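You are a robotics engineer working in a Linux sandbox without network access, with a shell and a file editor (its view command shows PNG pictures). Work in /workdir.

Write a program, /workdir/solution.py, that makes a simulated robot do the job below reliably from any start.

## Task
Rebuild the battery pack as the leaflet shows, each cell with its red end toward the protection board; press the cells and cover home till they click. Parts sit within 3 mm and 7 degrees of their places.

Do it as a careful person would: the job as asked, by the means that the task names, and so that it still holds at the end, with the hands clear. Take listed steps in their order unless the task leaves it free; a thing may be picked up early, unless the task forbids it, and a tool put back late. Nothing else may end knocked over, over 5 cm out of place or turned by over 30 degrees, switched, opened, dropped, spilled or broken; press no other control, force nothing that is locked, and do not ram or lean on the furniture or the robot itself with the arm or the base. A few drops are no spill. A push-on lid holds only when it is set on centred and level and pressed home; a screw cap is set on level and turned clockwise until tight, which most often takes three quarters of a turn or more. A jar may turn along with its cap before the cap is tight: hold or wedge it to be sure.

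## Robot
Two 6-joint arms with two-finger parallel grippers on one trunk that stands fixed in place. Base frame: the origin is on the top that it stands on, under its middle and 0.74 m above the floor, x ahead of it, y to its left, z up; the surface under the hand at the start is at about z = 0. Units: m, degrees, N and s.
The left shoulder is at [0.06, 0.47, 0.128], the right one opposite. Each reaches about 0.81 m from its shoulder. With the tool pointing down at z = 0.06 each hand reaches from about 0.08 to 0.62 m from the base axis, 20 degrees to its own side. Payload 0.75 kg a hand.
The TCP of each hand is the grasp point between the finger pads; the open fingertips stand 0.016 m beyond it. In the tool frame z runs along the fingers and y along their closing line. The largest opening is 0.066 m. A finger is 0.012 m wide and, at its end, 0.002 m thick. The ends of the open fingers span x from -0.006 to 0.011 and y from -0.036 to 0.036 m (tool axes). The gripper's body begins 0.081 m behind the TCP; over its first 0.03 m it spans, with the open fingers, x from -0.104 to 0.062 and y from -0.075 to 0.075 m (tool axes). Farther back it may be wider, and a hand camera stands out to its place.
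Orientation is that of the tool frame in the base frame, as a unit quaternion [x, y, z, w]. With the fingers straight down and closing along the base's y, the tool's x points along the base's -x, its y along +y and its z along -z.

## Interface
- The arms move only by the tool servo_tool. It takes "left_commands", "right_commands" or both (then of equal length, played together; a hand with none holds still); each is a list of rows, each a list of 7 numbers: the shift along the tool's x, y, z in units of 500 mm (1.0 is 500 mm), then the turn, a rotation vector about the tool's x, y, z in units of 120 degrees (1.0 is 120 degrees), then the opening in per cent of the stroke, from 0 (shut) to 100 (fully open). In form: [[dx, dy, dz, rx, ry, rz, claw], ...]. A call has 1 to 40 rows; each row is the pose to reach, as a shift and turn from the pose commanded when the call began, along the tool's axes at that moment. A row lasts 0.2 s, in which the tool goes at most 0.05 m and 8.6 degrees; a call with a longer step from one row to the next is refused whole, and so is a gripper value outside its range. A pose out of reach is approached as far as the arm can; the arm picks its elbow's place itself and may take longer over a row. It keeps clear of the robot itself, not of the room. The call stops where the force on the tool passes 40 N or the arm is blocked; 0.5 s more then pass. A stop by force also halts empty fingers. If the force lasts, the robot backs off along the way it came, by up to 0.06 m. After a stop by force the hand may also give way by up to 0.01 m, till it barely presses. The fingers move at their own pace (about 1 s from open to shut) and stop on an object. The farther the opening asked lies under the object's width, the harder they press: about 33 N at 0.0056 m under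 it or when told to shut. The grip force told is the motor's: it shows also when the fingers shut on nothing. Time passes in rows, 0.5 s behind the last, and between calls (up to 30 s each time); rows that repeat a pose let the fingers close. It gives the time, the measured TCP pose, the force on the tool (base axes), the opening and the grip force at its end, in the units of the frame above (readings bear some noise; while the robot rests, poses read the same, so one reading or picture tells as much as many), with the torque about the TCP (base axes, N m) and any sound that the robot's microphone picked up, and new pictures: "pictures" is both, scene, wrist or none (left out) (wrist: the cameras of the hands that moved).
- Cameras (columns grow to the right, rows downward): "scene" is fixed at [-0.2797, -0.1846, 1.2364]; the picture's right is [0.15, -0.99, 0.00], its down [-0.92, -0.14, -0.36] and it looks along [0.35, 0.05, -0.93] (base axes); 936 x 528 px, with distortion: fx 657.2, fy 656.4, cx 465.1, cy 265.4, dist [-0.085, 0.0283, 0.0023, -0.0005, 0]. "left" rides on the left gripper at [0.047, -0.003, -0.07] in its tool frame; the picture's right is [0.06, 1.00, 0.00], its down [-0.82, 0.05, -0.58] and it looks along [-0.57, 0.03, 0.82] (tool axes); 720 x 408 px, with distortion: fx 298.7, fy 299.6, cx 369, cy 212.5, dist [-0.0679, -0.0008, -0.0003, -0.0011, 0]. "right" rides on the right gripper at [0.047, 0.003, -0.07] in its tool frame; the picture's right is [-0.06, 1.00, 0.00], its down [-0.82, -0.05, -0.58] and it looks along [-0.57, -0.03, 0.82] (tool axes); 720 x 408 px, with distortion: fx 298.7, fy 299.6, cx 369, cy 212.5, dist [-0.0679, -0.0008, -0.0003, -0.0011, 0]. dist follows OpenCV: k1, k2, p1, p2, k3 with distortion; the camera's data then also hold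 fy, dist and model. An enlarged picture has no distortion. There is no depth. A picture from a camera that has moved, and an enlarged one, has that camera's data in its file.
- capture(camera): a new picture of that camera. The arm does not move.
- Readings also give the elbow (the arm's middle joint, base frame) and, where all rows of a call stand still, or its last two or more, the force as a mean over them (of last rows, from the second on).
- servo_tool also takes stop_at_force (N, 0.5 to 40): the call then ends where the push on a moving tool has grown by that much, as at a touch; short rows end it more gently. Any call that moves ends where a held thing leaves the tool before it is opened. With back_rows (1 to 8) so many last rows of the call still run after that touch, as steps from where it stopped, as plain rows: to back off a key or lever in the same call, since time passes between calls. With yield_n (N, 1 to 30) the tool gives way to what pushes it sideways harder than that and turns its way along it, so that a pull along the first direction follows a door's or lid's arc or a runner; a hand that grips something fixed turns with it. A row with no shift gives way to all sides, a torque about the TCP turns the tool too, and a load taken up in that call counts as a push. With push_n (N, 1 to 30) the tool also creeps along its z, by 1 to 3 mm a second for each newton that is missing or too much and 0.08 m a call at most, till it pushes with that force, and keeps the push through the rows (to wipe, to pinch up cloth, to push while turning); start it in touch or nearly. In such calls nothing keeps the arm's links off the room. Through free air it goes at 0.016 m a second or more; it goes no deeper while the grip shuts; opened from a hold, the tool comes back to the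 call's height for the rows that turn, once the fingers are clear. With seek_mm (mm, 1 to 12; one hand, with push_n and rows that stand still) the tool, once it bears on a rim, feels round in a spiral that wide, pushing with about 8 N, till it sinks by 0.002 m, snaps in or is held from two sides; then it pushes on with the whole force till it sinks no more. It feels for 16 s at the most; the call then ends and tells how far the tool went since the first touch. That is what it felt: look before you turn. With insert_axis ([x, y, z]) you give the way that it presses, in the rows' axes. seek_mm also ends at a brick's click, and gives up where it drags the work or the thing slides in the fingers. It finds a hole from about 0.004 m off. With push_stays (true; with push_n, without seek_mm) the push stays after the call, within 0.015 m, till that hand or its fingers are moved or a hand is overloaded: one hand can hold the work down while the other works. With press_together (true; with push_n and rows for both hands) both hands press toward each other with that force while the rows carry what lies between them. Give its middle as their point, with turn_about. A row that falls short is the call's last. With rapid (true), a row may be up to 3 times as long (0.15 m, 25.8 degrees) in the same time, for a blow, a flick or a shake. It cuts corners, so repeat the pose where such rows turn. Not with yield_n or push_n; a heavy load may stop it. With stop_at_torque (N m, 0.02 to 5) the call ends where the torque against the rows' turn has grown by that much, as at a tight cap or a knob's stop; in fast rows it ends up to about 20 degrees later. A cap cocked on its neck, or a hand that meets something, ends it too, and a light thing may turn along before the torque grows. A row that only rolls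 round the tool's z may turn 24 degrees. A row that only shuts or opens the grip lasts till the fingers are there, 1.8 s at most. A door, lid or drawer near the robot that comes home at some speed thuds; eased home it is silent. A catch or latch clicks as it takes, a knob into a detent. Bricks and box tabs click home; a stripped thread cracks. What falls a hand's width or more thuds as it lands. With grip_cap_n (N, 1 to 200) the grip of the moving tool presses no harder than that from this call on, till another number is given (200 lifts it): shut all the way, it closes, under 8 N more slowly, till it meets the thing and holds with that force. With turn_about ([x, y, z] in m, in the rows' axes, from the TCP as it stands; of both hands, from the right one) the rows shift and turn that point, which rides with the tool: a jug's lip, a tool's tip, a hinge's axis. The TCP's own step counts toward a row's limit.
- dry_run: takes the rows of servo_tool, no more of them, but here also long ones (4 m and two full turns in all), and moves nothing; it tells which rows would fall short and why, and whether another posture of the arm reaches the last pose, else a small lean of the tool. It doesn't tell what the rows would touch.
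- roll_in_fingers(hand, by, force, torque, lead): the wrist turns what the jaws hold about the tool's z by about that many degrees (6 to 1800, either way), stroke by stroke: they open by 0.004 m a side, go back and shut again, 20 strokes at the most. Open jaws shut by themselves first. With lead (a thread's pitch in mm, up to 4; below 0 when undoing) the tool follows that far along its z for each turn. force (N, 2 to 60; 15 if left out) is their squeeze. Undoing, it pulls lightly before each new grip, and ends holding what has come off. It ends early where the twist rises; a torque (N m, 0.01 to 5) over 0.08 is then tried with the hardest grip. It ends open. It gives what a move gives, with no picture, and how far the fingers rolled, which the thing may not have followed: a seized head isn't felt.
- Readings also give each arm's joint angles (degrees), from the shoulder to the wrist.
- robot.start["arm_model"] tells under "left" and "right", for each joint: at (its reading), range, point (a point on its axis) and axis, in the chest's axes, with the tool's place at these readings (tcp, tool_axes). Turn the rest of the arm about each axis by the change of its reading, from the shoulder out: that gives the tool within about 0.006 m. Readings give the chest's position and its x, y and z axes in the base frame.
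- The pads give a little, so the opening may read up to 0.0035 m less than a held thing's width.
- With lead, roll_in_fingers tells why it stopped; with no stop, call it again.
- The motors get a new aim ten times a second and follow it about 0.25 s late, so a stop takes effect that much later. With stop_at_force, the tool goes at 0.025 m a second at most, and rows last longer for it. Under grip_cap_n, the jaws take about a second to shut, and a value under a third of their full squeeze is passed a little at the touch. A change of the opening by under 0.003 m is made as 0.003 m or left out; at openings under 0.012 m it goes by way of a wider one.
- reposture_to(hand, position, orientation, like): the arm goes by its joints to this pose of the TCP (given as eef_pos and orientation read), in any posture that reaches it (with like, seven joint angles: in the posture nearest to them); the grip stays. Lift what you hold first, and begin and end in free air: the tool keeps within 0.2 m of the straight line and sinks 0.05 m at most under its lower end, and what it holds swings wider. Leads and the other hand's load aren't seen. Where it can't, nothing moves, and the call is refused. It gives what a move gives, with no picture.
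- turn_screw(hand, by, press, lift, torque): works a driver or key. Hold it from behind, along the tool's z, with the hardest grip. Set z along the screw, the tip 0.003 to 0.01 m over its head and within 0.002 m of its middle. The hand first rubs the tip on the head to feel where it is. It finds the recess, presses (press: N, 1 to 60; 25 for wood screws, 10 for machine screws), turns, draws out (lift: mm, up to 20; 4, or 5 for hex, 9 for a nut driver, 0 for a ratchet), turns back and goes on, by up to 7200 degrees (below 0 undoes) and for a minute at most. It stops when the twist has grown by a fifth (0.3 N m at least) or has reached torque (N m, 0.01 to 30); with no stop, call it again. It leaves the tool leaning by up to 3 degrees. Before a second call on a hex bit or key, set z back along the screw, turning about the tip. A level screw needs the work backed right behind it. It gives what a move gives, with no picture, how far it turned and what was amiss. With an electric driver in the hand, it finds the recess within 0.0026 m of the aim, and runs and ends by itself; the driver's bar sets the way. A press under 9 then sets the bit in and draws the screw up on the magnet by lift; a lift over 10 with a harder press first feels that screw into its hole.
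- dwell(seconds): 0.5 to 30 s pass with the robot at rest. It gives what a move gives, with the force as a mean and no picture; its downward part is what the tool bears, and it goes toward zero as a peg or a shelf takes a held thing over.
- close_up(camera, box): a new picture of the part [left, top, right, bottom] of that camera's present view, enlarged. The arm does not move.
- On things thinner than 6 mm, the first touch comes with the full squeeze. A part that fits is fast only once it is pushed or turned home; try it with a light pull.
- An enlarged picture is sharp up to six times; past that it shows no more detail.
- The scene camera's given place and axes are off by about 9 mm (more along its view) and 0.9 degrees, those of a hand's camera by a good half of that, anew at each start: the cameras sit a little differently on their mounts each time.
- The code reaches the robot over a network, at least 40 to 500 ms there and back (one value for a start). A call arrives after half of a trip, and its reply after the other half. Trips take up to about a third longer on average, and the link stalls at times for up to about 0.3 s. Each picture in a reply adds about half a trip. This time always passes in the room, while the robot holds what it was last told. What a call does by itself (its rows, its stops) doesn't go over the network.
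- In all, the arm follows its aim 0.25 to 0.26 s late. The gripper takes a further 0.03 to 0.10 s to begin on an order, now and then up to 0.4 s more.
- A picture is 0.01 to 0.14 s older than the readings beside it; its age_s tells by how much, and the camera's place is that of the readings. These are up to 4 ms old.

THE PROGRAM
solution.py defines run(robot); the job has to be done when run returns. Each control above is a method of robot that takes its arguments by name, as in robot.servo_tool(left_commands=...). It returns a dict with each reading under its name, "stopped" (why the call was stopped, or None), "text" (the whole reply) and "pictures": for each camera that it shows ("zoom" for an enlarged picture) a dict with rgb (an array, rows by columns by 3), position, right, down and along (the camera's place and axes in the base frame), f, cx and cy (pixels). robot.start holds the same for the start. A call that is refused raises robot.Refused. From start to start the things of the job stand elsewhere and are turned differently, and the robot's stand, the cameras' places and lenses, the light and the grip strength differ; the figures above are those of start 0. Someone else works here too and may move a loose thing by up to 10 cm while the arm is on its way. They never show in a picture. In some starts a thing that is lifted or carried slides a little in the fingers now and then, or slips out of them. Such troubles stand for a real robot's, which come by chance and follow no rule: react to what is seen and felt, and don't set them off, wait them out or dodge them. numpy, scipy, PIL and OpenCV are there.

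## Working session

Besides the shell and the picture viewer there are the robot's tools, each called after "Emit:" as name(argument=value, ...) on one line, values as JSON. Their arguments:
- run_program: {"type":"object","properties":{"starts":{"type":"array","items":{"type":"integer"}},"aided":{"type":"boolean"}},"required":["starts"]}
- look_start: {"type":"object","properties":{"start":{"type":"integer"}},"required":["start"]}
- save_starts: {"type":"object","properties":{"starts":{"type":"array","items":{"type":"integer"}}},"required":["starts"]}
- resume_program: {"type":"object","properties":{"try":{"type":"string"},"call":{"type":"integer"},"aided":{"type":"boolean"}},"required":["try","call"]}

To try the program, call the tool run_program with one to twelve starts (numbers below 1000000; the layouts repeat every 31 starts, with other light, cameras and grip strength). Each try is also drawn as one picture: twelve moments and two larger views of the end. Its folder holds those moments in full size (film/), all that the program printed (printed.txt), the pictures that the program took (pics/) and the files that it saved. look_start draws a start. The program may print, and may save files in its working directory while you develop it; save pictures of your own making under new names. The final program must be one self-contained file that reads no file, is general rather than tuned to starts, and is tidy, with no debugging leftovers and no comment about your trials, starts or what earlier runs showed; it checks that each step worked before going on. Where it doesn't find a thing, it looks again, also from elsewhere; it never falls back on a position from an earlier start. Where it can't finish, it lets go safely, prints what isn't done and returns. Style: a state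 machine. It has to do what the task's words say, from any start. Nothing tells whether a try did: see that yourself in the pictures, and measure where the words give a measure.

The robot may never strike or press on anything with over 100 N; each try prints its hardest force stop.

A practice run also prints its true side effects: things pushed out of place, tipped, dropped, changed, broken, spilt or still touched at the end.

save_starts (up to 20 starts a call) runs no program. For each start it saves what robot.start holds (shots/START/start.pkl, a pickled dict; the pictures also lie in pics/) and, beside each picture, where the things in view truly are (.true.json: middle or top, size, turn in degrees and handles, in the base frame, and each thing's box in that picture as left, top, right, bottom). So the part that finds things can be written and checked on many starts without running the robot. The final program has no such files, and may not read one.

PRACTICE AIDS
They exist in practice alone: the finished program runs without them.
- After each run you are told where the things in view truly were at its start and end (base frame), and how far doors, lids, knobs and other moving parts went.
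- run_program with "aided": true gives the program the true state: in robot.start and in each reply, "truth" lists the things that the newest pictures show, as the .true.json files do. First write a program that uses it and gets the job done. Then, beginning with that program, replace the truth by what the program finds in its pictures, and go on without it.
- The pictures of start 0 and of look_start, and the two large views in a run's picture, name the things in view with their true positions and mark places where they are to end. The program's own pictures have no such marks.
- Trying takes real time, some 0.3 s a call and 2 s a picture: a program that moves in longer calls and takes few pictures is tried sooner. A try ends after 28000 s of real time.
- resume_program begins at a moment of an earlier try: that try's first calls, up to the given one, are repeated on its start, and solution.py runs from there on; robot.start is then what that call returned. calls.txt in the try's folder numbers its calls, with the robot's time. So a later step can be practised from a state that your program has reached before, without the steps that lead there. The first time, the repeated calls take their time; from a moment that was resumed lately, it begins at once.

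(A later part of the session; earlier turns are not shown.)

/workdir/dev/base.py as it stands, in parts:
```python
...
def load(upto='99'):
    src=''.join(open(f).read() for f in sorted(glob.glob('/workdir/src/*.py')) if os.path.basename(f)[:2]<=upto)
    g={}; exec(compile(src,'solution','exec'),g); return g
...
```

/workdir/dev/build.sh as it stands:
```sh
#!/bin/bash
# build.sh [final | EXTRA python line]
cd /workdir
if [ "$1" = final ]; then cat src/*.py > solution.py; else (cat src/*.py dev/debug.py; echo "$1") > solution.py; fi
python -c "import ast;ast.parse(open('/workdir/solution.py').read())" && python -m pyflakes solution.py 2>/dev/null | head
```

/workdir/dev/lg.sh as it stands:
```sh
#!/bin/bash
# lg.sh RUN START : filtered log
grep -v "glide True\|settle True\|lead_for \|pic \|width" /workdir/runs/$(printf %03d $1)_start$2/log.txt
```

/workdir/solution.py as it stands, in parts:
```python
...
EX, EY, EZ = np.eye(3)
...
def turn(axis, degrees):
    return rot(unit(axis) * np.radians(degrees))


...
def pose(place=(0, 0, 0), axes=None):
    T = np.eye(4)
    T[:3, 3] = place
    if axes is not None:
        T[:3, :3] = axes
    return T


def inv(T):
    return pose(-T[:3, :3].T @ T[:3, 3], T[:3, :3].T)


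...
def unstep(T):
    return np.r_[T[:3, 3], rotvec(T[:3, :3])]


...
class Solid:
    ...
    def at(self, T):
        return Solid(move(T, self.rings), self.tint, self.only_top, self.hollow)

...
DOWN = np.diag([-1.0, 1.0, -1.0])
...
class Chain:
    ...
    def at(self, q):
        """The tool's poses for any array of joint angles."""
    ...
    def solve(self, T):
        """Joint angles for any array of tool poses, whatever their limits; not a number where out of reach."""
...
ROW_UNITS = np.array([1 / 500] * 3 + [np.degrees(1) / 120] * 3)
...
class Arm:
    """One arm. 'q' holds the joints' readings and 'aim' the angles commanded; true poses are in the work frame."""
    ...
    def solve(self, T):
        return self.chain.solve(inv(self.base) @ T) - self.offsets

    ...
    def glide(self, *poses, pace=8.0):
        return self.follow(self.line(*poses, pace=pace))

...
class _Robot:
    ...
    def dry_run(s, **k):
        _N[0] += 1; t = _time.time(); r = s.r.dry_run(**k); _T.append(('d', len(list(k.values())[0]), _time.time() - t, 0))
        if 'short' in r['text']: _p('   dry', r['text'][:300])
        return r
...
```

```bash
cd /workdir/dev; ./build.sh; ./lg.sh 31 420019 | sed -n '/> inspect/,/> take_aim/p' | cut -c1-200; echo; grep -n "" ../runs/031_start420017/log.txt | sed -n '/choose call 4/,/call 8[0-9]/p' | cut -c1-220 | head -60
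```

```text
> inspect call 300
   fit_shell [-0.4  0.6 -0.1 -0.   0.3 -0.1] 0.83/688(e0.76/188)
   find_seated True protection board (104.0 -0.3 19.2|y-90.1 p-0.4 r-0.5) 0.68/177(e0.67/57)
   find_seated False cell 1 of the far row (56.2 14.5 30.1|y0.1 p-0.8 r-0.2) 0.98/158(e0.97/31)
   fit_shell [-0.1  0.  -0.3 -0.2  0.2 -0. ] 0.79/791(e0.70/199)
   find_seated False cell 1 of the far row (55.9 15.1 26.3|y-0.0 p0.1 r-0.0) 0.58/158(e0.71/45)
   find_seated False cell 2 of the far row (-11.7 14.8 28.8|y0.3 p1.5 r-0.1) 0.90/113(e0.86/37)
   fit_shell [-0.3 -0.3 -0.2 -0.1 -0.1  0. ] 0.78/865(e0.65/211)
   find_seated True cell 2 of the far row (-13.0 15.2 26.2|y0.4 p-0.4 r0.2) 0.72/155(e0.74/43)
   find_seated True cell 3 of the far row (-81.3 15.1 27.7|y-0.1 p0.3 r0.3) 0.85/116(e0.60/35)
   find_seated False cell 1 of the near row (55.5 -14.9 26.7|y0.2 p0.2 r0.0) 0.54/125(e0.59/44)
   fit_shell [ 0.   0.  -0.1  0.1  0.2  0. ] 0.81/736(e0.72/187)
   find_seated False cell 1 of the near row (55.9 -15.0 26.3|y0.1 p0.1 r0.1) 0.60/145(e0.71/41)
   find_seated False cell 2 of the near row (-12.2 -14.6 29.0|y0.1 p0.4 r0.4) 0.86/125(e0.62/32)
   fit_shell [ 0.1 -0.2 -0.1 -0.1  0.1  0.1] 0.82/868(e0.65/227)
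   find_seated True cell 2 of the near row (-13.1 -15.0 27.0|y-0.2 p-0.0 r-0.2) 0.87/161(e0.76/45)
   find_seated True cell 3 of the near row (-81.0 -14.9 27.8|y0.0 p1.1 r-0.1) 0.92/111(e0.86/37)
> choose call 315
   plan cover right 0.00 (19.8 88.9 4.7|y0.1 p0.0 r0.0) (19.8 88.9 10.7|t0) try 1 twist 0
> check call 315
   fit_shell [-0.5  0.3 -0.3 -0.4  0.1 -0. ] 0.81/1054(e0.66/240)
   find_seated False cell 1 of the far row (56.2 14.9 29.5|y-0.1 p-1.4 r0.7) 0.79/284(e0.47/81)
   refine_part (54.7 15.0 32.0|y-0.1 p2.4 r-0.0) 0.92/193(e0.83/53)
> press call 318
> choose call 325
   plan cover right 0.00 (19.8 88.9 4.7|y0.1 p0.0 r0.0) (19.8 88.9 10.7|t0) try 1 twist 0
> check call 325
   fit_shell [ 0.1  0.4  0.1 -0.3  0.2  0.1] 0.79/1060(e0.63/263)
   find_seated False cell 1 of the near row (56.3 -14.8 29.1|y0.3 p-0.3 r-0.2) 0.85/292(e0.55/83)
   refine_part (56.2 -14.7 29.5|y0.4 p-1.1 r-0.0) 0.85/194(e0.58/55)
> press call 328
> choose call 336
   plan cover right 0.00 (19.8 88.9 4.7|y0.1 p0.0 r0.0) (19.8 88.9 10.7|t0) try 2 twist 0
> take_aim call 336

49:> choose call 40
50:   plan protection board right 25.05 (182.9 -132.1 -0.0|y97.7 p0.0 r-0.0) (182.9 -132.1 9.0|t36) try 1 twist 0
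51:> approach call 40
52:   pic 13 right f581
53:   refine_part (181.7 -131.7 3.7|y99.6 p8.2 r-1.2) 0.83/318(e0.50/105) 0.81/337(e0.55/116)
54:   plan right 49.18 (181.7 -133.0 12.6|t40)
55:> grasp call 46
56:      glide True (180.0 -120.8 27.7|t40) [ 0.7 -0.4 -0.3] [-1.7 -5.8  0.7]
57:      settle True [ 0.7 -0.4 -0.3] 0.19
58:      glide True (180.0 -132.3 13.1|t40) [-1.7  0.7  0.5] [1.3 1.1 1.7]
59:      settle False [ 0.3  0.  -1.6] 0.20
60:      grip True 0 7.70 (181.9 -133.2 11.2|t40)
61:      glide True (182.6 -134.6 55.3|t40) [ 0.7 -1.4 -0.9] [-0.3 -0.4 -3.3]
62:   width 7.70 held (-3.0 0.0 20.8|y-179.8 p-48.1 r-0.2)
63:> carry call 52
64:> recover call 52
65:      glide True (170.1 -18.8 19.2|t48) [ 0.5  1.1 -2.5] [-0.1  0.   1.3]
66:      glide True (169.1 -18.7 14.1|t48) [-1.   0.1  1.3] [-0.1  0.3  3.9]
67:      grip True 16.00 15.80 (169.8 -18.3 12.9|t48)
68:      glide True (170.5 -19.2 43.5|t48) [ 0.6 -0.8  0.6] [ 2.2  0.1 -1.7]
69:> survey call 59
70:   pic 14 scene f728
71:   find_shell (-0.0 -0.1 0.6|y-0.0 p0.0 r-0.1) 0.84/708(e0.86/251) 0.46/711(e0.08/251) 0.40/716(e0.05/252)
72:   loose ce(-50.6 -81.5 14.1|y-179.8 p-0.0 r0.0) ce(-180.2 0.6 14.1|y-179.9 p0.0 r0.0) ce(149.9 -81.6 14.1|y-179.8 p-0.1 r0.0) ce(-188.6 108.8 14.1|y0.8 p-0.0 r0.0) ce(-150.3 -81.4 14.1|y-0.1 p-0.0 r-0.0) ce(3.9 -187.
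73:> search call 62
74:   loose ce(-50.6 -81.5 14.1|y-179.8 p-0.0 r0.0) ce(-180.2 0.6 14.1|y-179.9 p0.0 r0.0) ce(149.9 -81.6 14.1|y-179.8 p-0.1 r0.0) ce(-188.6 108.8 14.1|y0.8 p-0.0 r0.0) ce(-150.3 -81.4 14.1|y-0.1 p-0.0 r-0.0) ce(3.9 -187.
75:> choose call 62
76:   plan protection board left 4.25 (170.0 -17.9 5.0|y180.0 p-0.0 r0.0) (170.0 -17.9 14.0|t12) try 2 twist 0
77:> approach call 62
78:   pic 15 left f954
79:   refine_part (169.8 -16.8 5.0|y179.7 p-0.2 r-0.5) 0.88/478(e0.76/187)
80:   plan left 4.32 (169.8 -16.9 14.0|t12)
81:> grasp call 66
82:      glide True (170.8 -13.2 31.2|t11) [ 1.  -0.2 -2.4] [  3.7 -13.7   0.3]
83:      settle True [ 0.2 -0.4  0.6] 0.52
84:      glide True (170.7 -15.9 17.9|t11) [0.9 1.  3.9] [ 0.1 -1.4  2.1]
85:      settle True [-0.   0.3  0.7] 0.10
86:      grip True 0 20.90 (168.9 -17.2 13.9|t12)
87:      glide True (166.9 -18.3 53.5|t12) [-2.1 -1.1 -5.4] [-0.8 -0.2 -3.7]
88:   width 20.90 held (5.1 -0.0 24.7|y-89.9 p0.2 r12.1)
89:> carry call 72
90:   pic 16 left f627
91:   refine_held (4.3 0.2 25.3|y-90.1 p0.3 r10.8) 1.00/229(e1.00/46)
92:   fit_shell [ 0.7  1.9  0.5  0.2 -0.5  0.1] 0.97/321(e0.96/113)
93:> lay call 75
94:      glide True (104.6 1.8 40.2|t12) [0.4 0.1 1.4] [ 0.  -1.4  2.2]
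95:      settle True [0.2 0.4 0.1] 0.45
96:      glide True (101.8 1.5 33.4|t11) [-2.4 -0.2 -2.5] [0.  2.8 1. ]
97:      settle True [ 0.2 -0.3 -1. ] 0.63
98:      glide True (105.1 2.0 27.8|t12) [0.8 0.2 2.9] [0.  0.1 2.9]
99:      grip True 29.00 28.80 (104.3 2.5 26.1|t11)
100:      glide True (103.2 2.2 53.6|t11) [-1.2 -0.3 -2.5] [ 0.6 -0.5 -3.4]
101:> check call 84
```

Emit:
run_program(starts=[420024,420025,420026,420027,420028,420029,420030,420046,420048,420049,420034,420036])

```text
start 420024: the program ran to its end; ended at 668 s after 430 calls; force stops 0; side effects: none; picture: runs/034_start420024/film.png
truly, at the start (base frame, m): green protection board middle [0.235, -0.303, 0.01], turned 136.0 degrees; green cell middle [0.151, 0.1, 0.015], turned -90.0 degrees; green cell middle [0.151, 0.0, 0.015], turned 90.0 degrees; green cell middle [0.117, -0.086, 0.014], turned -80.0 degrees; green cell middle [0.135, -0.186, 0.014], turned -25.0 degrees; green cell middle [0.233, 0.13, 0.015], turned 90.0 degrees; green cell middle [0.326, 0.132, 0.014], turned -141.0 degrees; battery cover middle [0.321, -0.07, 0.014], turned -90.0 degrees; battery shell middle [0.233, -0.05, 0.019], turned -90.0 degrees; beige kit board middle [0.233, -0.05, 0.006], turned -90.0 degrees; battery leaflet middle [0.479, -0.055, 0.133], turned -87.0 degrees; grey tray middle [0.338, 0.325, 0.02], turned -90.0 degrees; yellow cloth middle [0.346, 0.346, 0.023], its own corners [[0.367, 0.235, 0.005], [0.377, 0.349, 0.005], [0.267, 0.422, 0.005], [0.401, 0.314, 0.005]], 21% lying open
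truly, at the end (base frame, m): green protection board middle [0.233, -0.154, 0.028], turned 90.0 degrees; green cell middle [0.248, 0.032, 0.026], turned -90.0 degrees; green cell middle [0.248, -0.037, 0.026], turned -91.0 degrees; battery cover middle [0.233, -0.05, 0.029], turned -90.0 degrees; yellow cloth middle [0.346, 0.346, 0.023], its own corners [[0.367, 0.235, 0.005], [0.377, 0.349, 0.005], [0.267, 0.422, 0.005], [0.401, 0.314, 0.005]], 21% lying open; grey tray middle [0.338, 0.325, 0.02], turned -90.0 degrees
The pack is assembled.
be su ca ca se ch ch ch pr ch pr ch pr ch pr ch pr ch pr ch in ch ta ba ba ba re su se ch ch su se ch ta pr ch fi  44 pics 430 calls

start 420025: the program ran to its end; ended at 626 s after 327 calls; force stops 0; side effects: none; picture: runs/034_start420025/film.png
truly, at the start (base frame, m): green protection board middle [0.176, -0.279, 0.014], turned 34.0 degrees; green cell middle [0.075, 0.089, 0.014], turned -91.0 degrees; green cell middle [0.101, 0.0, 0.015], turned 90.0 degrees; green cell middle [0.084, -0.109, 0.014], turned -155.0 degrees; green cell middle [0.101, -0.2, 0.015], turned 90.0 degrees; green cell middle [0.199, 0.13, 0.014], turned -176.0 degrees; green cell middle [0.314, 0.15, 0.009], turned -82.0 degrees; battery cover middle [0.271, -0.07, 0.014], turned -90.0 degrees; battery leaflet middle [0.427, -0.075, 0.133], turned -89.0 degrees; battery shell middle [0.183, -0.05, 0.019], turned -90.0 degrees; beige kit board middle [0.183, -0.05, 0.006], turned -90.0 degrees; grey tray middle [0.288, 0.325, 0.02], turned -90.0 degrees; yellow cloth middle [0.296, 0.347, 0.023], its own corners [[0.317, 0.235, 0.005], [0.327, 0.349, 0.005], [0.217, 0.422, 0.005], [0.351, 0.314, 0.005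]], 21% lying open
truly, at the end (base frame, m): green protection board middle [0.183, -0.154, 0.028], turned 90.0 degrees; green cell middle [0.198, 0.032, 0.026], turned -90.0 degrees; green cell middle [0.168, 0.032, 0.026], turned -89.0 degrees; battery cover middle [0.183, -0.05, 0.029], turned -90.0 degrees; yellow cloth middle [0.296, 0.347, 0.023], its own corners [[0.317, 0.235, 0.005], [0.327, 0.349, 0.005], [0.217, 0.422, 0.005], [0.351, 0.314, 0.005]], 21% lying open; grey tray middle [0.288, 0.325, 0.02], turned -90.0 degrees
The pack is assembled.
be su ca ca se ch ch ch pr ch pr ch pr ch pr ch pr ch pr ch in ch ch ch ta pr ch fi  34 pics 327 calls

start 420026: the program ran to its end; ended at 580 s after 338 calls; force stops 0; side effects: none; picture: runs/034_start420026/film.png
truly, at the start (base frame, m): green protection board middle [0.285, -0.326, 0.01], turned 91.0 degrees; green cell middle [0.201, 0.1, 0.015], turned -90.0 degrees; green cell middle [0.153, 0.017, 0.009], turned -89.0 degrees; green cell middle [0.18, -0.109, 0.014], turned 85.0 degrees; green cell middle [0.226, -0.202, 0.014], turned 156.0 degrees; green cell middle [0.265, 0.144, 0.014], turned 113.0 degrees; green cell middle [0.415, 0.155, 0.009], turned 103.0 degrees; battery cover middle [0.383, -0.049, 0.014], turned -93.0 degrees; battery shell middle [0.283, -0.05, 0.019], turned -90.0 degrees; battery leaflet middle [0.528, -0.05, 0.133], turned -90.0 degrees; beige kit board middle [0.283, -0.05, 0.006], turned -90.0 degrees; grey tray middle [0.388, 0.325, 0.02], turned -90.0 degrees; yellow cloth middle [0.396, 0.347, 0.023], its own corners [[0.417, 0.235, 0.005], [0.427, 0.349, 0.005], [0.317, 0.422, 0.005], [0.451, 0.314, 0.005]], 21% lying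 open
truly, at the end (base frame, m): green protection board middle [0.284, -0.153, 0.028], turned 90.0 degrees; green cell middle [0.298, 0.032, 0.026], turned -90.0 degrees; green cell middle [0.298, -0.037, 0.026], turned -89.0 degrees; green cell middle [0.268, 0.032, 0.026], turned -90.0 degrees; green cell middle [0.268, -0.037, 0.026], turned -90.0 degrees; battery cover middle [0.283, -0.05, 0.029], turned -90.0 degrees; yellow cloth middle [0.396, 0.347, 0.023], its own corners [[0.417, 0.236, 0.005], [0.427, 0.35, 0.005], [0.317, 0.423, 0.005], [0.451, 0.315, 0.005]], 22% lying open; grey tray middle [0.388, 0.326, 0.02], turned -90.0 degrees
The pack is assembled.
be su ca ca se ch ch ch pr ch re su se ch pr ch pr ch pr ch pr ch pr ch in ch ta pr ch fi  35 pics 338 calls

start 420027: the program ran to its end; ended at 595 s after 355 calls; force stops 0; side effects: none; picture: runs/034_start420027/film.png
truly, at the start (base frame, m): green protection board middle [0.213, -0.281, 0.013], turned 31.0 degrees; green cell middle [0.151, 0.1, 0.015], turned -90.0 degrees; green cell middle [0.117, 0.021, 0.014], turned -48.0 degrees; green cell middle [0.149, -0.161, 0.014], turned 21.0 degrees; green cell middle [0.115, -0.223, 0.014], turned 136.0 degrees; green cell middle [0.233, 0.13, 0.015], turned 90.0 degrees; green cell middle [0.316, 0.132, 0.014], turned -147.0 degrees; battery cover middle [0.321, -0.07, 0.014], turned -90.0 degrees; battery shell middle [0.233, -0.05, 0.019], turned -90.0 degrees; beige kit board middle [0.233, -0.05, 0.006], turned -90.0 degrees; battery leaflet middle [0.48, -0.063, 0.133], turned -92.0 degrees; grey tray middle [0.338, 0.325, 0.02], turned -90.0 degrees; yellow cloth middle [0.346, 0.347, 0.023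], its own corners [[0.367, 0.235, 0.005], [0.377, 0.349, 0.005], [0.267, 0.422, 0.005], [0.401, 0.314, 0.005]], 21% lying open
truly, at the end (base frame, m): green protection board middle [0.233, -0.153, 0.028], turned 90.0 degrees; green cell middle [0.218, -0.037, 0.026], turned -90.0 degrees; green cell middle [0.248, -0.106, 0.026], turned -90.0 degrees; green cell middle [0.248, 0.032, 0.026], turned -90.0 degrees; green cell middle [0.248, -0.037, 0.026], turned -90.0 degrees; battery cover middle [0.233, -0.05, 0.029], turned -90.0 degrees; yellow cloth middle [0.346, 0.347, 0.023], its own corners [[0.367, 0.235, 0.005], [0.377, 0.349, 0.005], [0.267, 0.422, 0.005], [0.401, 0.314, 0.005]], 21% lying open; grey tray middle [0.338, 0.325, 0.02], turned -90.0 degrees
The pack is assembled.
be su ca ca se ch ba ch ch pr ch pr ch pr ch pr ch pr ch pr ch in ch ta pr ch fi  35 pics 355 calls

start 420028: the program ran to its end; ended at 580 s after 323 calls; force stops 0; side effects: none; picture: runs/034_start420028/film.png
truly, at the start (base frame, m): green protection board middle [0.085, -0.247, 0.01], turned -136.0 degrees; green cell middle [0.151, 0.1, 0.015], turned -90.0 degrees; green cell middle [0.111, 0.007, 0.014], turned 18.0 degrees; green cell middle [0.137, -0.06, 0.016], turned -36.0 degrees; green cell middle [0.137, -0.208, 0.014], turned -179.0 degrees; green cell middle [0.233, 0.118, 0.014], turned 9.0 degrees; green cell middle [0.339, 0.124, 0.014], turned 135.0 degrees; battery cover middle [0.321, -0.07, 0.014], turned -90.0 degrees; battery shell middle [0.233, -0.05, 0.019], turned -90.0 degrees; beige kit board middle [0.233, -0.05, 0.006], turned -90.0 degrees; battery leaflet middle [0.478, -0.05, 0.133], turned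 -90.0 degrees; grey tray middle [0.338, 0.325, 0.02], turned -90.0 degrees; yellow cloth middle [0.346, 0.346, 0.023], its own corners [[0.367, 0.235, 0.005], [0.377, 0.349, 0.005], [0.267, 0.422, 0.005], [0.401, 0.314, 0.005]], 21% lying open
truly, at the end (base frame, m): green protection board middle [0.233, -0.153, 0.028], turned -90.0 degrees; green cell middle [0.248, 0.032, 0.026], turned -90.0 degrees; green cell middle [0.248, -0.037, 0.026], turned -90.0 degrees; battery cover middle [0.233, -0.05, 0.029], turned -90.0 degrees; yellow cloth middle [0.346, 0.346, 0.023], its own corners [[0.367, 0.235, 0.005], [0.377, 0.349, 0.005], [0.267, 0.422, 0.005], [0.401, 0.314, 0.005]], 21% lying open; grey tray middle [0.338, 0.325, 0.02], turned -90.0 degrees
The pack is assembled.
be su ca ca se ch ch ch pr ch pr ch pr ch pr ch pr ch pr ch in ch ta pr ch fi  33 pics 323 calls

start 420029: the program ran to its end; ended at 709 s after 322 calls; force stops 0; side effects: none; picture: runs/034_start420029/film.png
truly, at the start (base frame, m): green protection board middle [0.188, -0.314, 0.015], turned -108.0 degrees; green cell middle [0.201, 0.05, 0.015], turned -90.0 degrees; green cell middle [0.158, -0.084, 0.013], turned 8.0 degrees; green cell middle [0.174, -0.162, 0.014], turned 35.0 degrees; green cell middle [0.185, -0.255, 0.014], turned -4.0 degrees; green cell middle [0.311, 0.089, 0.014], turned 82.0 degrees; green cell middle [0.416, 0.08, 0.009], turned 87.0 degrees; battery cover middle [0.371, -0.12, 0.014], turned -90.0 degrees; yellow cloth middle [0.396, 0.297, 0.023], its own corners [[0.417, 0.185, 0.005], [0.427, 0.299, 0.005], [0.317, 0.372, 0.005], [0.451, 0.264, 0.005]], 21% lying open; grey tray middle [0.388, 0.275,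 0.02], turned -90.0 degrees; battery shell middle [0.283, -0.1, 0.019], turned -90.0 degrees; beige kit board middle [0.283, -0.1, 0.006], turned -90.0 degrees; battery leaflet middle [0.528, -0.1, 0.133], turned -90.0 degrees
truly, at the end (base frame, m): green protection board middle [0.283, -0.203, 0.028], turned -90.0 degrees; green cell middle [0.298, -0.017, 0.026], turned -91.0 degrees; green cell middle [0.268, -0.017, 0.026], turned -90.0 degrees; battery cover middle [0.283, -0.099, 0.029], turned -90.0 degrees; yellow cloth middle [0.396, 0.297, 0.023], its own corners [[0.417, 0.185, 0.005], [0.427, 0.299, 0.005], [0.317, 0.372, 0.005], [0.451, 0.264, 0.005]], 21% lying open; grey tray middle [0.388, 0.275, 0.02], turned -90.0 degrees
The pack is assembled.
be su ca ca se ch ch ch pr ch pr ch pr ch pr ch pr ch pr ch in ch ta pr ch fi  35 pics 322 calls

start 420030: the program ran to its end; ended at 517 s after 294 calls; force stops 0; side effects: none; picture: runs/034_start420030/film.png
truly, at the start (base frame, m): green protection board middle [0.211, -0.297, 0.01], turned 164.0 degrees; green cell middle [0.124, 0.076, 0.014], turned -134.0 degrees; green cell middle [0.105, 0.009, 0.013], turned 0.0 degrees; green cell middle [0.019, -0.181, 0.009], turned 121.0 degrees; green cell middle [0.135, -0.215, 0.014], turned 44.0 degrees; green cell middle [0.233, 0.13, 0.015], turned 90.0 degrees; green cell middle [0.308, 0.13, 0.015], turned -90.0 degrees; battery cover middle [0.321, -0.07, 0.014], turned -90.0 degrees; battery shell middle [0.233, -0.05, 0.019], turned -90.0 degrees; beige kit board middle [0.233, -0.05, 0.006], turned -90.0 degrees; battery leaflet middle [0.473, -0.044, 0.133], turned -91.0 degrees; grey tray middle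 [0.338, 0.325, 0.02], turned -90.0 degrees; yellow cloth middle [0.346, 0.347, 0.023], its own corners [[0.367, 0.235, 0.005], [0.377, 0.349, 0.005], [0.267, 0.422, 0.005], [0.401, 0.314, 0.005]], 21% lying open
truly, at the end (base frame, m): green protection board middle [0.234, -0.153, 0.028], turned 90.0 degrees; green cell middle [0.248, 0.032, 0.026], turned -90.0 degrees; green cell middle [0.218, 0.032, 0.026], turned -90.0 degrees; green cell middle [-0.042, -0.185, 0.009], turned -130.0 degrees; green cell middle [0.248, -0.106, 0.026], turned -89.0 degrees; green cell middle [0.248, -0.037, 0.026], turned -89.0 degrees; green cell middle [0.218, -0.037, 0.026], turned -90.0 degrees; battery cover middle [0.321, -0.07, 0.014], turned -90.0 degrees; yellow cloth middle [0.346, 0.347, 0.023], its own corners [[0.367, 0.235, 0.005], [0.377, 0.349, 0.005], [0.267, 0.422, 0.005], [0.401, 0.314, 0.005]], 21% lying open; grey tray middle [0.338, 0.325, 0.02], turned -90.0 degrees
Stopped because the cell 1 of the near row took too many tries. Not done: cell 1 of the near row, cover.
be su ca ca se ch ch ch pr ch pr ch pr ch pr ch pr ch lo ch re ch re su se ch re ch re ch re ch re ch re ch re ch re ch re ch re ch fi  43 pics 294 calls

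start 420046: the program ran to its end; ended at 540 s after 331 calls; force stops 0; side effects: none; picture: runs/034_start420046/film.png
truly, at the start (base frame, m): green protection board middle [0.165, -0.312, 0.01], turned 80.0 degrees; green cell middle [0.101, 0.062, 0.013], turned 5.0 degrees; green cell middle [0.073, -0.039, 0.009], turned 115.0 degrees; green cell middle [0.043, -0.089, 0.009], turned 59.0 degrees; green cell middle [0.151, -0.224, 0.016], turned -75.0 degrees; green cell middle [0.233, 0.13, 0.015], turned 90.0 degrees; green cell middle [0.308, 0.13, 0.015], turned -90.0 degrees; battery cover middle [0.321, -0.07, 0.014], turned -90.0 degrees; yellow cloth middle [0.346, 0.346, 0.023], its own corners [[0.367, 0.235, 0.005], [0.377, 0.349, 0.005], [0.267, 0.422, 0.005], [0.401, 0.314, 0.005]], 21% lying open; grey tray middle [0.338, 0.325, 0.02], turned -90.0 degrees; battery leaflet middle [0.478, -0.05, 0.133], turned -90.0 degrees; battery shell middle [0.233, -0.05, 0.019], turned -90.0 degrees; beige kit board middle [0.233, -0.05, 0.006], turned -90.0 degrees
truly, at the end (base frame, m): green protection board middle [0.233, -0.154, 0.028], turned 90.0 degrees; green cell middle [0.248, -0.037, 0.026], turned -90.0 degrees; battery cover middle [0.233, -0.05, 0.029], turned -90.0 degrees; yellow cloth middle [0.346, 0.346, 0.023], its own corners [[0.367, 0.235, 0.005], [0.377, 0.349, 0.005], [0.267, 0.422, 0.005], [0.401, 0.314, 0.005]], 21% lying open; grey tray middle [0.338, 0.325, 0.02], turned -90.0 degrees
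The pack is assembled.
be su ca ca se ch ch ch pr ch pr ch pr ch pr ch pr ch pr ch in ch ch ch ta pr ch fi  35 pics 331 calls

start 420048: the program ran to its end; ended at 599 s after 352 calls; force stops 0; side effects: none; picture: runs/034_start420048/film.png
truly, at the start (base frame, m): green protection board middle [0.049, -0.082, 0.013], turned -81.0 degrees; green cell middle [0.101, 0.25, 0.015], turned -90.0 degrees; green cell middle [0.101, 0.15, 0.015], turned 90.0 degrees; green cell middle [-0.004, 0.095, 0.009], turned 117.0 degrees; green cell middle [0.101, -0.05, 0.015], turned 90.0 degrees; green cell middle [0.183, 0.28, 0.015], turned 90.0 degrees; green cell middle [0.292, 0.289, 0.014], turned -91.0 degrees; battery cover middle [0.271, 0.08, 0.014], turned -90.0 degrees; yellow cloth middle [0.296, 0.496, 0.023], its own corners [[0.317, 0.385, 0.005], [0.327, 0.499, 0.005], [0.217, 0.572, 0.005], [0.351, 0.464, 0.005]], 21% lying open; grey tray middle [0.288, 0.475, 0.02], turned -90.0 degrees; netbook leaflet middle [0.489, 0.18, 0.723], turned -90.0 degrees
truly, at the end (base frame, m): green protection board middle [0.183, -0.004, 0.028], turned 91.0 degrees; green cell middle [0.198, 0.182, 0.026], turned -90.0 degrees; green cell middle [0.198, 0.113, 0.026], turned -90.0 degrees; battery cover middle [0.183, 0.1, 0.029], turned -90.0 degrees; yellow cloth middle [0.296, 0.496, 0.023], its own corners [[0.317, 0.385, 0.005], [0.327, 0.499, 0.005], [0.217, 0.572, 0.005], [0.351, 0.464, 0.005]], 21% lying open; grey tray middle [0.288, 0.475, 0.02], turned -90.0 degrees
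The pack is assembled.
be su ca ca se ch re su se ch ch ch pr ch pr ch pr ch pr ch pr ch pr ch in ch ta pr ch fi  42 pics 352 calls

start 420049: the program ran to its end; ended at 676 s after 336 calls; force stops 0; side effects: none; picture: runs/034_start420049/film.png
truly, at the start (base frame, m): green protection board middle [0.105, -0.282, 0.013], turned -176.0 degrees; green cell middle [0.048, 0.086, 0.009], turned 85.0 degrees; green cell middle [0.101, 0.0, 0.015], turned 90.0 degrees; green cell middle [0.071, -0.093, 0.014], turned 101.0 degrees; green cell middle [0.088, -0.201, 0.015], turned 61.0 degrees; green cell middle [0.183, 0.13, 0.015], turned 90.0 degrees; green cell middle [0.258, 0.13, 0.015], turned -90.0 degrees; battery cover middle [0.271, -0.07, 0.014], turned -90.0 degrees; battery leaflet middle [0.431, -0.037, 0.133], turned -90.0 degrees; battery shell middle [0.183, -0.05, 0.019], turned -90.0 degrees; beige kit board middle [0.183, -0.05, 0.006], turned -90.0 degrees; grey tray middle [0.288, 0.325, 0.02], turned -90.0 degrees; yellow cloth middle [0.296, 0.347, 0.023], its own corners [[0.317, 0.235, 0.005], [0.327, 0.349, 0.005], [0.217, 0.422, 0.005], [0.351, 0.314, 0.005]], 21% lying open
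truly, at the end (base frame, m): green protection board middle [0.183, -0.154, 0.028], turned -89.0 degrees; green cell middle [0.168, 0.032, 0.026], turned -91.0 degrees; green cell middle [0.198, -0.037, 0.026], turned -90.0 degrees; battery cover middle [0.183, -0.05, 0.029], turned -90.0 degrees; yellow cloth middle [0.296, 0.347, 0.023], its own corners [[0.317, 0.235, 0.005], [0.327, 0.349, 0.005], [0.217, 0.422, 0.005], [0.351, 0.314, 0.005]], 21% lying open; grey tray middle [0.288, 0.325, 0.02], turned -90.0 degrees
The pack is assembled.
be su ca ca se ch ba ch ch pr ch pr ch pr ch pr ch pr ch pr ch in ch ta pr ch fi  34 pics 336 calls

start 420034: the program ran to its end; ended at 818 s after 430 calls; force stops 0; side effects: none; picture: runs/034_start420034/film.png
truly, at the start (base frame, m): green protection board middle [0.102, -0.186, 0.01], turned -78.0 degrees; green cell middle [0.097, 0.216, 0.016], turned 52.0 degrees; green cell middle [0.049, 0.14, 0.009], turned -94.0 degrees; green cell middle [0.068, 0.068, 0.015], turned 12.0 degrees; green cell middle [0.102, -0.114, 0.015], turned 81.0 degrees; green cell middle [0.216, 0.241, 0.014], turned 86.0 degrees; green cell middle [0.283, 0.264, 0.014], turned 175.0 degrees; battery cover middle [0.271, 0.03, 0.014], turned -90.0 degrees; battery leaflet middle [0.428, 0.05, 0.133], turned -90.0 degrees; battery shell middle [0.183, 0.05, 0.019], turned -90.0 degrees; beige kit board middle [0.183, 0.05, 0.006], turned -90.0 degrees; grey tray middle [0.288, 0.425, 0.02], turned -90.0 degrees; yellow cloth middle [0.296, 0.446, 0.023], its own corners [[0.317, 0.335, 0.005], [0.327, 0.449, 0.005], [0.217, 0.522, 0.005], [0.351, 0.414, 0.005]], 21% lying open; netbook leaflet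 middle [0.489, 0.13, 0.723], turned -90.0 degrees
truly, at the end (base frame, m): green protection board middle [0.183, -0.054, 0.028], turned -90.0 degrees; green cell middle [0.198, 0.063, 0.026], turned -90.0 degrees; green cell middle [0.198, -0.006, 0.026], turned -90.0 degrees; green cell middle [0.168, 0.063, 0.026], turned -90.0 degrees; battery cover middle [0.183, 0.05, 0.029], turned -90.0 degrees; yellow cloth middle [0.296, 0.446, 0.023], its own corners [[0.317, 0.335, 0.005], [0.327, 0.449, 0.005], [0.217, 0.522, 0.005], [0.351, 0.414, 0.005]], 21% lying open; grey tray middle [0.288, 0.425, 0.02], turned -90.0 degrees
The pack is assembled.
be su ca ca se ch ch ch pr ch pr ch pr ch pr ch pr ch ch ch ch ch ch ch pr ch in ch ta pr ch fi  51 pics 430 calls

start 420036: the program ran to its end; ended at 593 s after 339 calls; force stops 0; side effects: none; picture: runs/034_start420036/film.png
truly, at the start (base frame, m): green protection board middle [0.293, -0.085, 0.021], turned -90.0 degrees; green cell middle [0.186, 0.195, 0.014], turned 0.0 degrees; green cell middle [0.165, 0.137, 0.014], turned -111.0 degrees; green cell middle [0.201, 0.05, 0.015], turned -90.0 degrees; green cell middle [0.201, -0.05, 0.015], turned 90.0 degrees; green cell middle [0.283, 0.28, 0.015], turned 90.0 degrees; green cell middle [0.36, 0.302, 0.017], turned 32.0 degrees; battery cover middle [0.371, 0.08, 0.014], turned -90.0 degrees; battery leaflet middle [0.518, 0.093, 0.133], turned -90.0 degrees; battery shell middle [0.283, 0.1, 0.019], turned -90.0 degrees; beige kit board middle [0.283, 0.1, 0.006], turned -90.0 degrees; grey tray middle [0.388, 0.475, 0.02], turned -90.0 degrees; yellow cloth middle [0.396, 0.497, 0.023], its own corners [[0.417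, 0.385, 0.005], [0.427, 0.499, 0.005], [0.317, 0.572, 0.005], [0.451, 0.464, 0.005]], 21% lying open
truly, at the end (base frame, m): green protection board middle [0.283, -0.004, 0.028], turned -90.0 degrees; green cell middle [0.298, 0.113, 0.026], turned -91.0 degrees; green cell middle [0.268, 0.182, 0.026], turned -90.0 degrees; battery cover middle [0.283, 0.1, 0.029], turned -90.0 degrees; yellow cloth middle [0.396, 0.497, 0.023], its own corners [[0.417, 0.385, 0.005], [0.427, 0.499, 0.005], [0.317, 0.572, 0.005], [0.451, 0.464, 0.005]], 21% lying open; grey tray middle [0.388, 0.475, 0.02], turned -90.0 degrees; battery shell middle [0.283, 0.1, 0.019], turned -90.0 degrees; beige kit board middle [0.283, 0.1, 0.006], turned -90.0 degrees
The pack is assembled.
be su ca ca se ch ch ch pr ch pr ch pr ch pr ch pr ch pr ch in ch ta ba pr ch fi  34 pics 339 calls
```

```bash
cd /workdir; python - <<'EOF'
import pickle,numpy as np
s=pickle.load(open('/workdir/shots/31/start.pkl','rb'))
np.set_printoptions(precision=3,suppress=True)
m=s['arm_model']['right']
for k in m: print(k,np.array(m[k]) if not isinstance(m[k],str) else m[k])
print(s['text'])
EOF
grep -l "robot's body" dev/*.py runs/*/printed.txt | head -20
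```

```text
at [ 13.13   1.43   0.    79.66  -0.04 100.11  13.01]
range [[-175.  175.]
 [-104.   70.]
 [   0.    0.]
 [   2.  178.]
 [-175.  175.]
 [-105.  126.]
 [-175.  175.]]
point [[ 0.06  -0.47  -0.048]
 [ 0.06  -0.47   0.   ]
 [ 0.06  -0.47   0.   ]
 [ 0.125 -0.455  0.298]
 [ 0.318 -0.41   0.33 ]
 [ 0.414 -0.387  0.345]
 [ 0.412 -0.388  0.24 ]]
axis [[ 0.     0.     1.   ]
 [-0.227  0.974  0.   ]
 [ 0.     0.     0.   ]
 [-0.227  0.974  0.   ]
 [ 0.962  0.224  0.155]
 [-0.227  0.974 -0.001]
 [-0.02  -0.005 -1.   ]]
slides [False False False False False False False]
tcp [ 0.41  -0.389  0.145]
tool_axes [[-1.    -0.001  0.019]
 [-0.001  1.    -0.005]
 [-0.019 -0.005 -1.   ]]
time: 0.0
left_eef_pos: [0.3957, 0.471, 0.2668]
left_orientation: [0.002, 1.0, 0.001, -0.01]
left_ft_force: [-0.3, 0.9, -0.8]
left_moment: [-0.01, -0.03, 0.02]
left_gripper_width: 0.066
left_finger_force: 0.1
left_joint angles: [-0.1, -3.4, 0.0, 86.6, -0.1, 97.9, -0.3]
left_elbow: [0.1021, 0.47, 0.4309]
right_eef_pos: [0.4101, -0.3884, 0.2732]
right_orientation: [-0.001, 1.0, -0.003, -0.01]
right_ft_force: [0.5, 0.2, -0.1]
right_moment: [0.02, 0.01, -0.02]
right_gripper_width: 0.066
right_finger_force: 0.1
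right_joint angles: [13.1, 1.4, 0.0, 79.7, 0.0, 100.1, 13.0]
right_elbow: [0.1249, -0.455, 0.4258]
chest position: [-0.0, 0.0001, 0.128]
chest axes: [[1.0, 0.0, 0.0], [0.0, 1.0, 0.0], [0.0, 0.0, 1.0]]
runs/007_start2/printed.txt
```

View /workdir/runs/034_start420030/film.png

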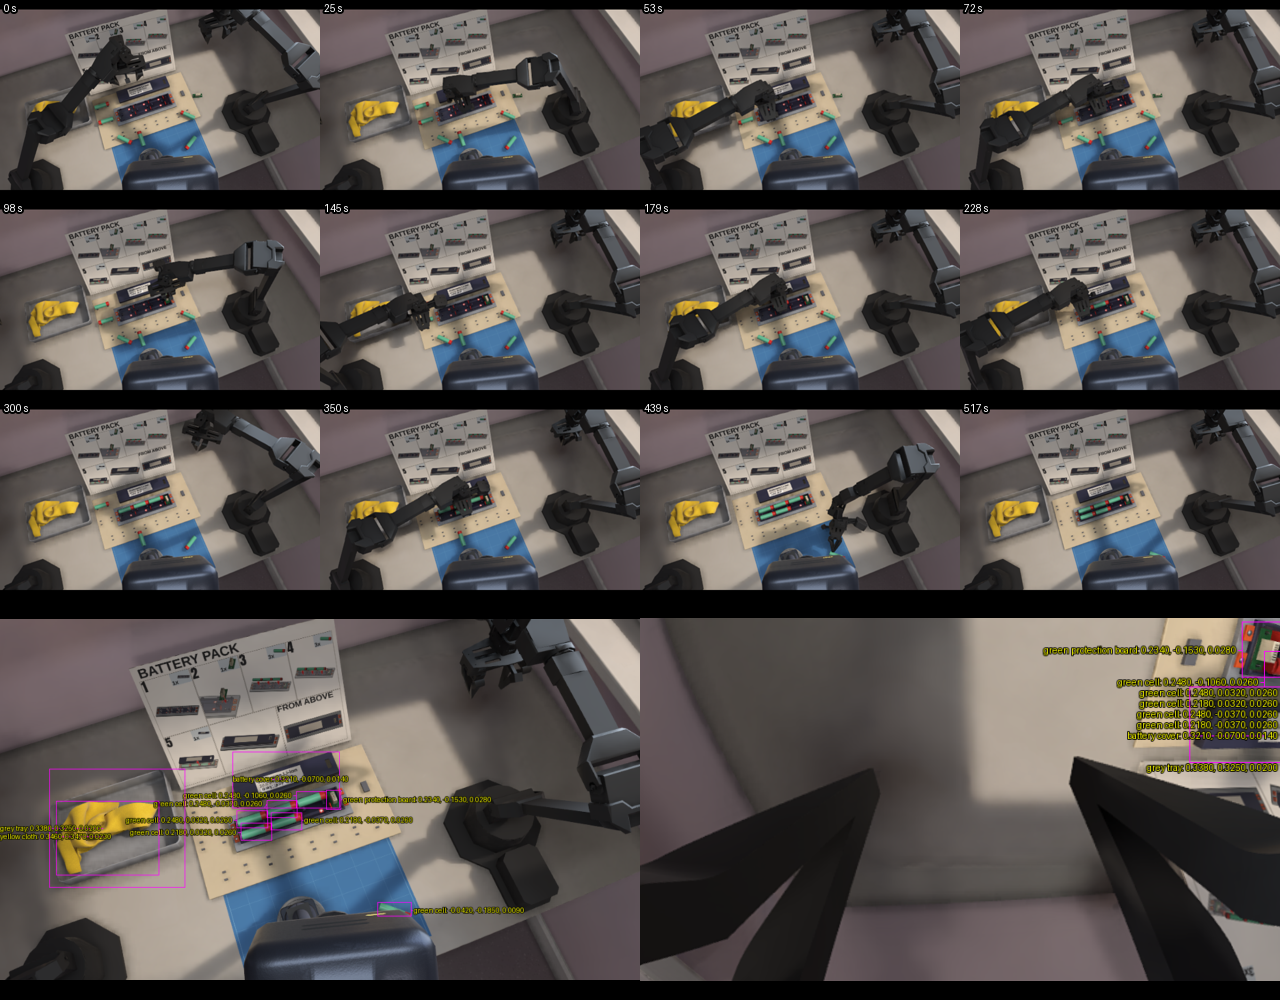

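```bash
cd /workdir; grep -n "robot's body" runs/007_start2/printed.txt | cut -c1-260 | head -30; cat > dev/probe2.py <<'EOF'
def run(robot):
    import re
    arm = Arm(robot, 'right')
    arm.glide(pose((200, -250, 200), DOWN), pace=25)
    def dry(T):
        here = inv(arm.chain.at(arm.aim)); six = unstep(here @ T)
        t = robot.dry_run(right_commands=[[*map(float, six * ROW_UNITS), 100]])['text']
        return t
    for p in ((75, -27, 60), (75, -150, 60), (100, -200, 60), (0, -200, 60), (-42, -185, 30), (0, -200, 200), (60, -250, 300)):
        for yaw in (0, 90, 180, -90):
            T = pose(p, turn(EZ, yaw) @ DOWN)
            print(p, yaw, np.round(arm.chain.solve(T)), dry(T)[:330])
    for p in ((60, -220, 200), (0, -200, 150)):
        for yaw in (0, 90):
            T = pose(p, turn(EZ, yaw) @ DOWN)
            try:
                r = robot.reposture_to(hand='right', position=[x / 1000 for x in p], orientation=list(map(float, Rotation.from_matrix(T[:3, :3]).as_quat())))
                print('repost', p, yaw, r['right_joint angles'], r['right_eef_pos'], r['stopped'], r['text'][:200].replace('\n', ' '))
            except robot.Refused as e: print('repost', p, yaw, 'refused', e)
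EOF
(cat src/*.py dev/probe2.py) > solution.py
```

```text
6:DRY 0 x ['right hand would fall short'] ["right hand would fall short: row 19, 20, 21, 22, 23, 24, 25, 26, 27, 28, 29, 30, 31, 32, 33, 34, 35, 36, 37, 38 (row 19: the arm would meet the robot's body; short by 0.006 m and 0.0 degrees; no clear posture reaches
7:DRY 0 y ['right hand would fall short'] ["right hand would fall short: row 2, 3, 4, 5, 6, 7, 8, 9, 10, 11, 12, 13, 14, 15, 16, 17, 18, 19, 20, 21, 22, 23, 24, 25, 26, 27, 28, 29, 30, 31, 32, 33, 34, 35, 36, 37, 38 (row 2: the arm would meet the robot's body;
8:DRY 0 d ['right hand would fall short'] ["right hand would fall short: row 14, 15, 16, 17, 18, 19, 20, 21, 22, 23, 24, 25, 26, 27, 28, 29, 30, 31, 32, 33, 34, 35, 36, 37, 38 (row 14: the arm would meet the robot's body; short by 0.007 m and 0.0 degrees; no c
9:DRY -90 x ['right hand would fall short'] ["right hand would fall short: row 19, 20, 21, 22, 23, 24, 25, 26, 27, 28, 29, 30, 31, 32, 33, 34, 35, 36, 37, 38 (row 19: the arm would meet the robot's body; short by 0.007 m and 0.0 degrees; no clear posture reach
10:DRY -90 y ['right hand would fall short'] ["right hand would fall short: row 2, 3, 4, 5, 6, 7, 8, 9, 10, 11, 12, 13, 14, 15, 16, 17, 18, 19, 20, 21, 22, 23, 24, 25, 26, 27, 28, 29, 30, 31, 32, 33, 34, 35, 36, 37, 38 (row 2: the arm would meet the robot's bo
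11:DRY -90 d ['right hand would fall short'] ["right hand would fall short: row 14, 15, 16, 17, 18, 19, 20, 21, 22, 23, 24, 25, 26, 27, 28, 29, 30, 31, 32, 33, 34, 35, 36, 37, 38 (row 14: the arm would meet the robot's body; short by 0.007 m and 0.0 degrees; n
12:DRY 90 x ['right hand would fall short'] ["right hand would fall short: row 19, 20, 21, 22, 23, 24, 25, 26, 27, 28, 29, 30, 31, 32, 33, 34, 35, 36, 37, 38 (row 19: the arm would meet the robot's body; short by 0.007 m and 0.0 degrees; no clear posture reach
13:DRY 90 y ['right hand would fall short'] ["right hand would fall short: row 2, 3, 4, 5, 6, 7, 8, 9, 10, 11, 12, 13, 14, 15, 16, 17, 18, 19, 20, 21, 22, 23, 24, 25, 26, 27, 28, 29, 30, 31, 32, 33, 34, 35, 36, 37, 38 (row 2: the arm would meet the robot's bod
14:DRY 90 d ['right hand would fall short'] ["right hand would fall short: row 14, 15, 16, 17, 18, 19, 20, 21, 22, 23, 24, 25, 26, 27, 28, 29, 30, 31, 32, 33, 34, 35, 36, 37, 38 (row 14: the arm would meet the robot's body; short by 0.007 m and 0.0 degrees; no
```

Emit:
run_program(starts=[420030], aided=true)

```text
start 420030: the program ran to its end; ended at 4 s after 33 calls; force stops 0; side effects: none; picture: runs/035_start420030/film.png
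truly, at the start (base frame, m): green protection board middle [0.211, -0.297, 0.01], turned 164.0 degrees; green cell middle [0.124, 0.076, 0.014], turned -134.0 degrees; green cell middle [0.105, 0.009, 0.013], turned 0.0 degrees; green cell middle [0.019, -0.181, 0.009], turned 121.0 degrees; green cell middle [0.135, -0.215, 0.014], turned 44.0 degrees; green cell middle [0.233, 0.13, 0.015], turned 90.0 degrees; green cell middle [0.308, 0.13, 0.015], turned -90.0 degrees; battery cover middle [0.321, -0.07, 0.014], turned -90.0 degrees; battery shell middle [0.233, -0.05, 0.019], turned -90.0 degrees; beige kit board middle [0.233, -0.05, 0.006], turned -90.0 degrees; battery leaflet middle [0.473, -0.044, 0.133], turned -91.0 degrees; grey tray middle [0.338, 0.325, 0.02], turned -90.0 degrees; yellow cloth middle [0.346, 0.347, 0.023], its own corners [[0.367, 0.235, 0.005], [0.377, 0.349, 0.005], [0.267, 0.422, 0.005], [0.401, 0.314, 0.005]], 21% lying open
truly, at the end (base frame, m): green protection board middle [0.211, -0.297, 0.01], turned 164.0 degrees; green cell middle [0.124, 0.076, 0.014], turned -134.0 degrees; green cell middle [0.105, 0.009, 0.013], turned 0.0 degrees; green cell middle [0.019, -0.181, 0.009], turned 121.0 degrees; green cell middle [0.135, -0.215, 0.014], turned 44.0 degrees; green cell middle [0.233, 0.13, 0.015], turned 90.0 degrees; green cell middle [0.308, 0.13, 0.015], turned -90.0 degrees; battery cover middle [0.321, -0.07, 0.014], turned -90.0 degrees; battery shell middle [0.233, -0.05, 0.019], turned -90.0 degrees; beige kit board middle [0.233, -0.05, 0.006], turned -90.0 degrees; battery leaflet middle [0.473, -0.044, 0.133], turned -91.0 degrees; grey tray middle [0.338, 0.325, 0.02], turned -90.0 degrees; yellow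 cloth middle [0.346, 0.347, 0.023], its own corners [[0.367, 0.235, 0.005], [0.377, 0.349, 0.005], [0.267, 0.422, 0.005], [0.401, 0.314, 0.005]], 21% lying open
ht hand would fall short: row 1 (row 1: the arm would meet the robot's body; short by 0.198 m and 59.0 degrees; no clear posture reaches the last pose from here)
(0, -200, 200) 0 [103. -15. 112.   0.  84. 103.] right hand would fall short: row 1 (row 1: the arm would meet the robot's body; short by 0.122 m and 0.0 degrees; no clear posture reaches the last pose from here)
(0, -200, 200) 90 [103. -15. 112.   0.  84.  13.] right hand would fall short: row 1 (row 1: the arm would meet the robot's body; short by 0.121 m and 53.0 degrees; no clear posture reaches the last pose from here)
(0, -200, 200) 180 [103. -15. 112.  -0.  84. -77.] right hand would fall short: row 1 (row 1: the arm would meet the robot's body; short by 0.12 m and 105.0 degrees; no clear posture reaches the last pose from here)
(0, -200, 200) -90 [ 103.  -15.  112.   -0.   84. -167.] right hand would fall short: row 1 (row 1: the arm would meet the robot's body; short by 0.121 m and 53.0 degrees; no clear posture reaches the last pose from here)
(60, -250, 300) 0 [ 90. -25. 100.   0. 104.  90.] right hand would fall short: row 1 (row 1: the arm would meet the robot's body; short by 0.068 m and 0.0 degrees; no clear posture reaches the last pose from here; it does with the tool turned by [-21.0, 21.0, 0.0] degrees about the base axes)
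(60, -250, 300) 90 [ 90. -25. 100.  -0. 104.   0.] right hand would fall short: row 1 (row 1: the arm would meet the robot's body; short by 0.068 m and 35.0 degrees; no clear posture reaches the last pose from here; it does with the tool turned by [-21.0, 21.0, 0.0] degrees about the base axes)
(60, -250, 300) 180 [ 90. -25. 100.  -0. 104. -90.] right hand would fall short: row 1 (row 1: joint 6 at its end (1 is at the shoulder); short by 0.078 m and 79.0 degrees; no clear posture reaches the last pose from here; it does with the tool turned by [0.0, 30.0, 0.0] degrees about the base axes)
(60, -250, 300) -90 [  90.  -25.  100.   -0.  104. -180.] right hand would fall short: row 1 (row 1: the arm would meet the robot's body; short by 0.067 m and 35.0 degrees; no clear posture reaches the last pose from here; it does with the tool turned by [0.0, 30.0, 0.0] degrees about the base axes)
repost (60, -220, 200) 0 refused it found no way there; nothing moved
repost (60, -220, 200) 90 refused it found no way there; nothing moved
repost (0, -200, 150) 0 refused it found no way there; nothing moved
repost (0, -200, 150) 90 refused it found no way there; nothing moved
```

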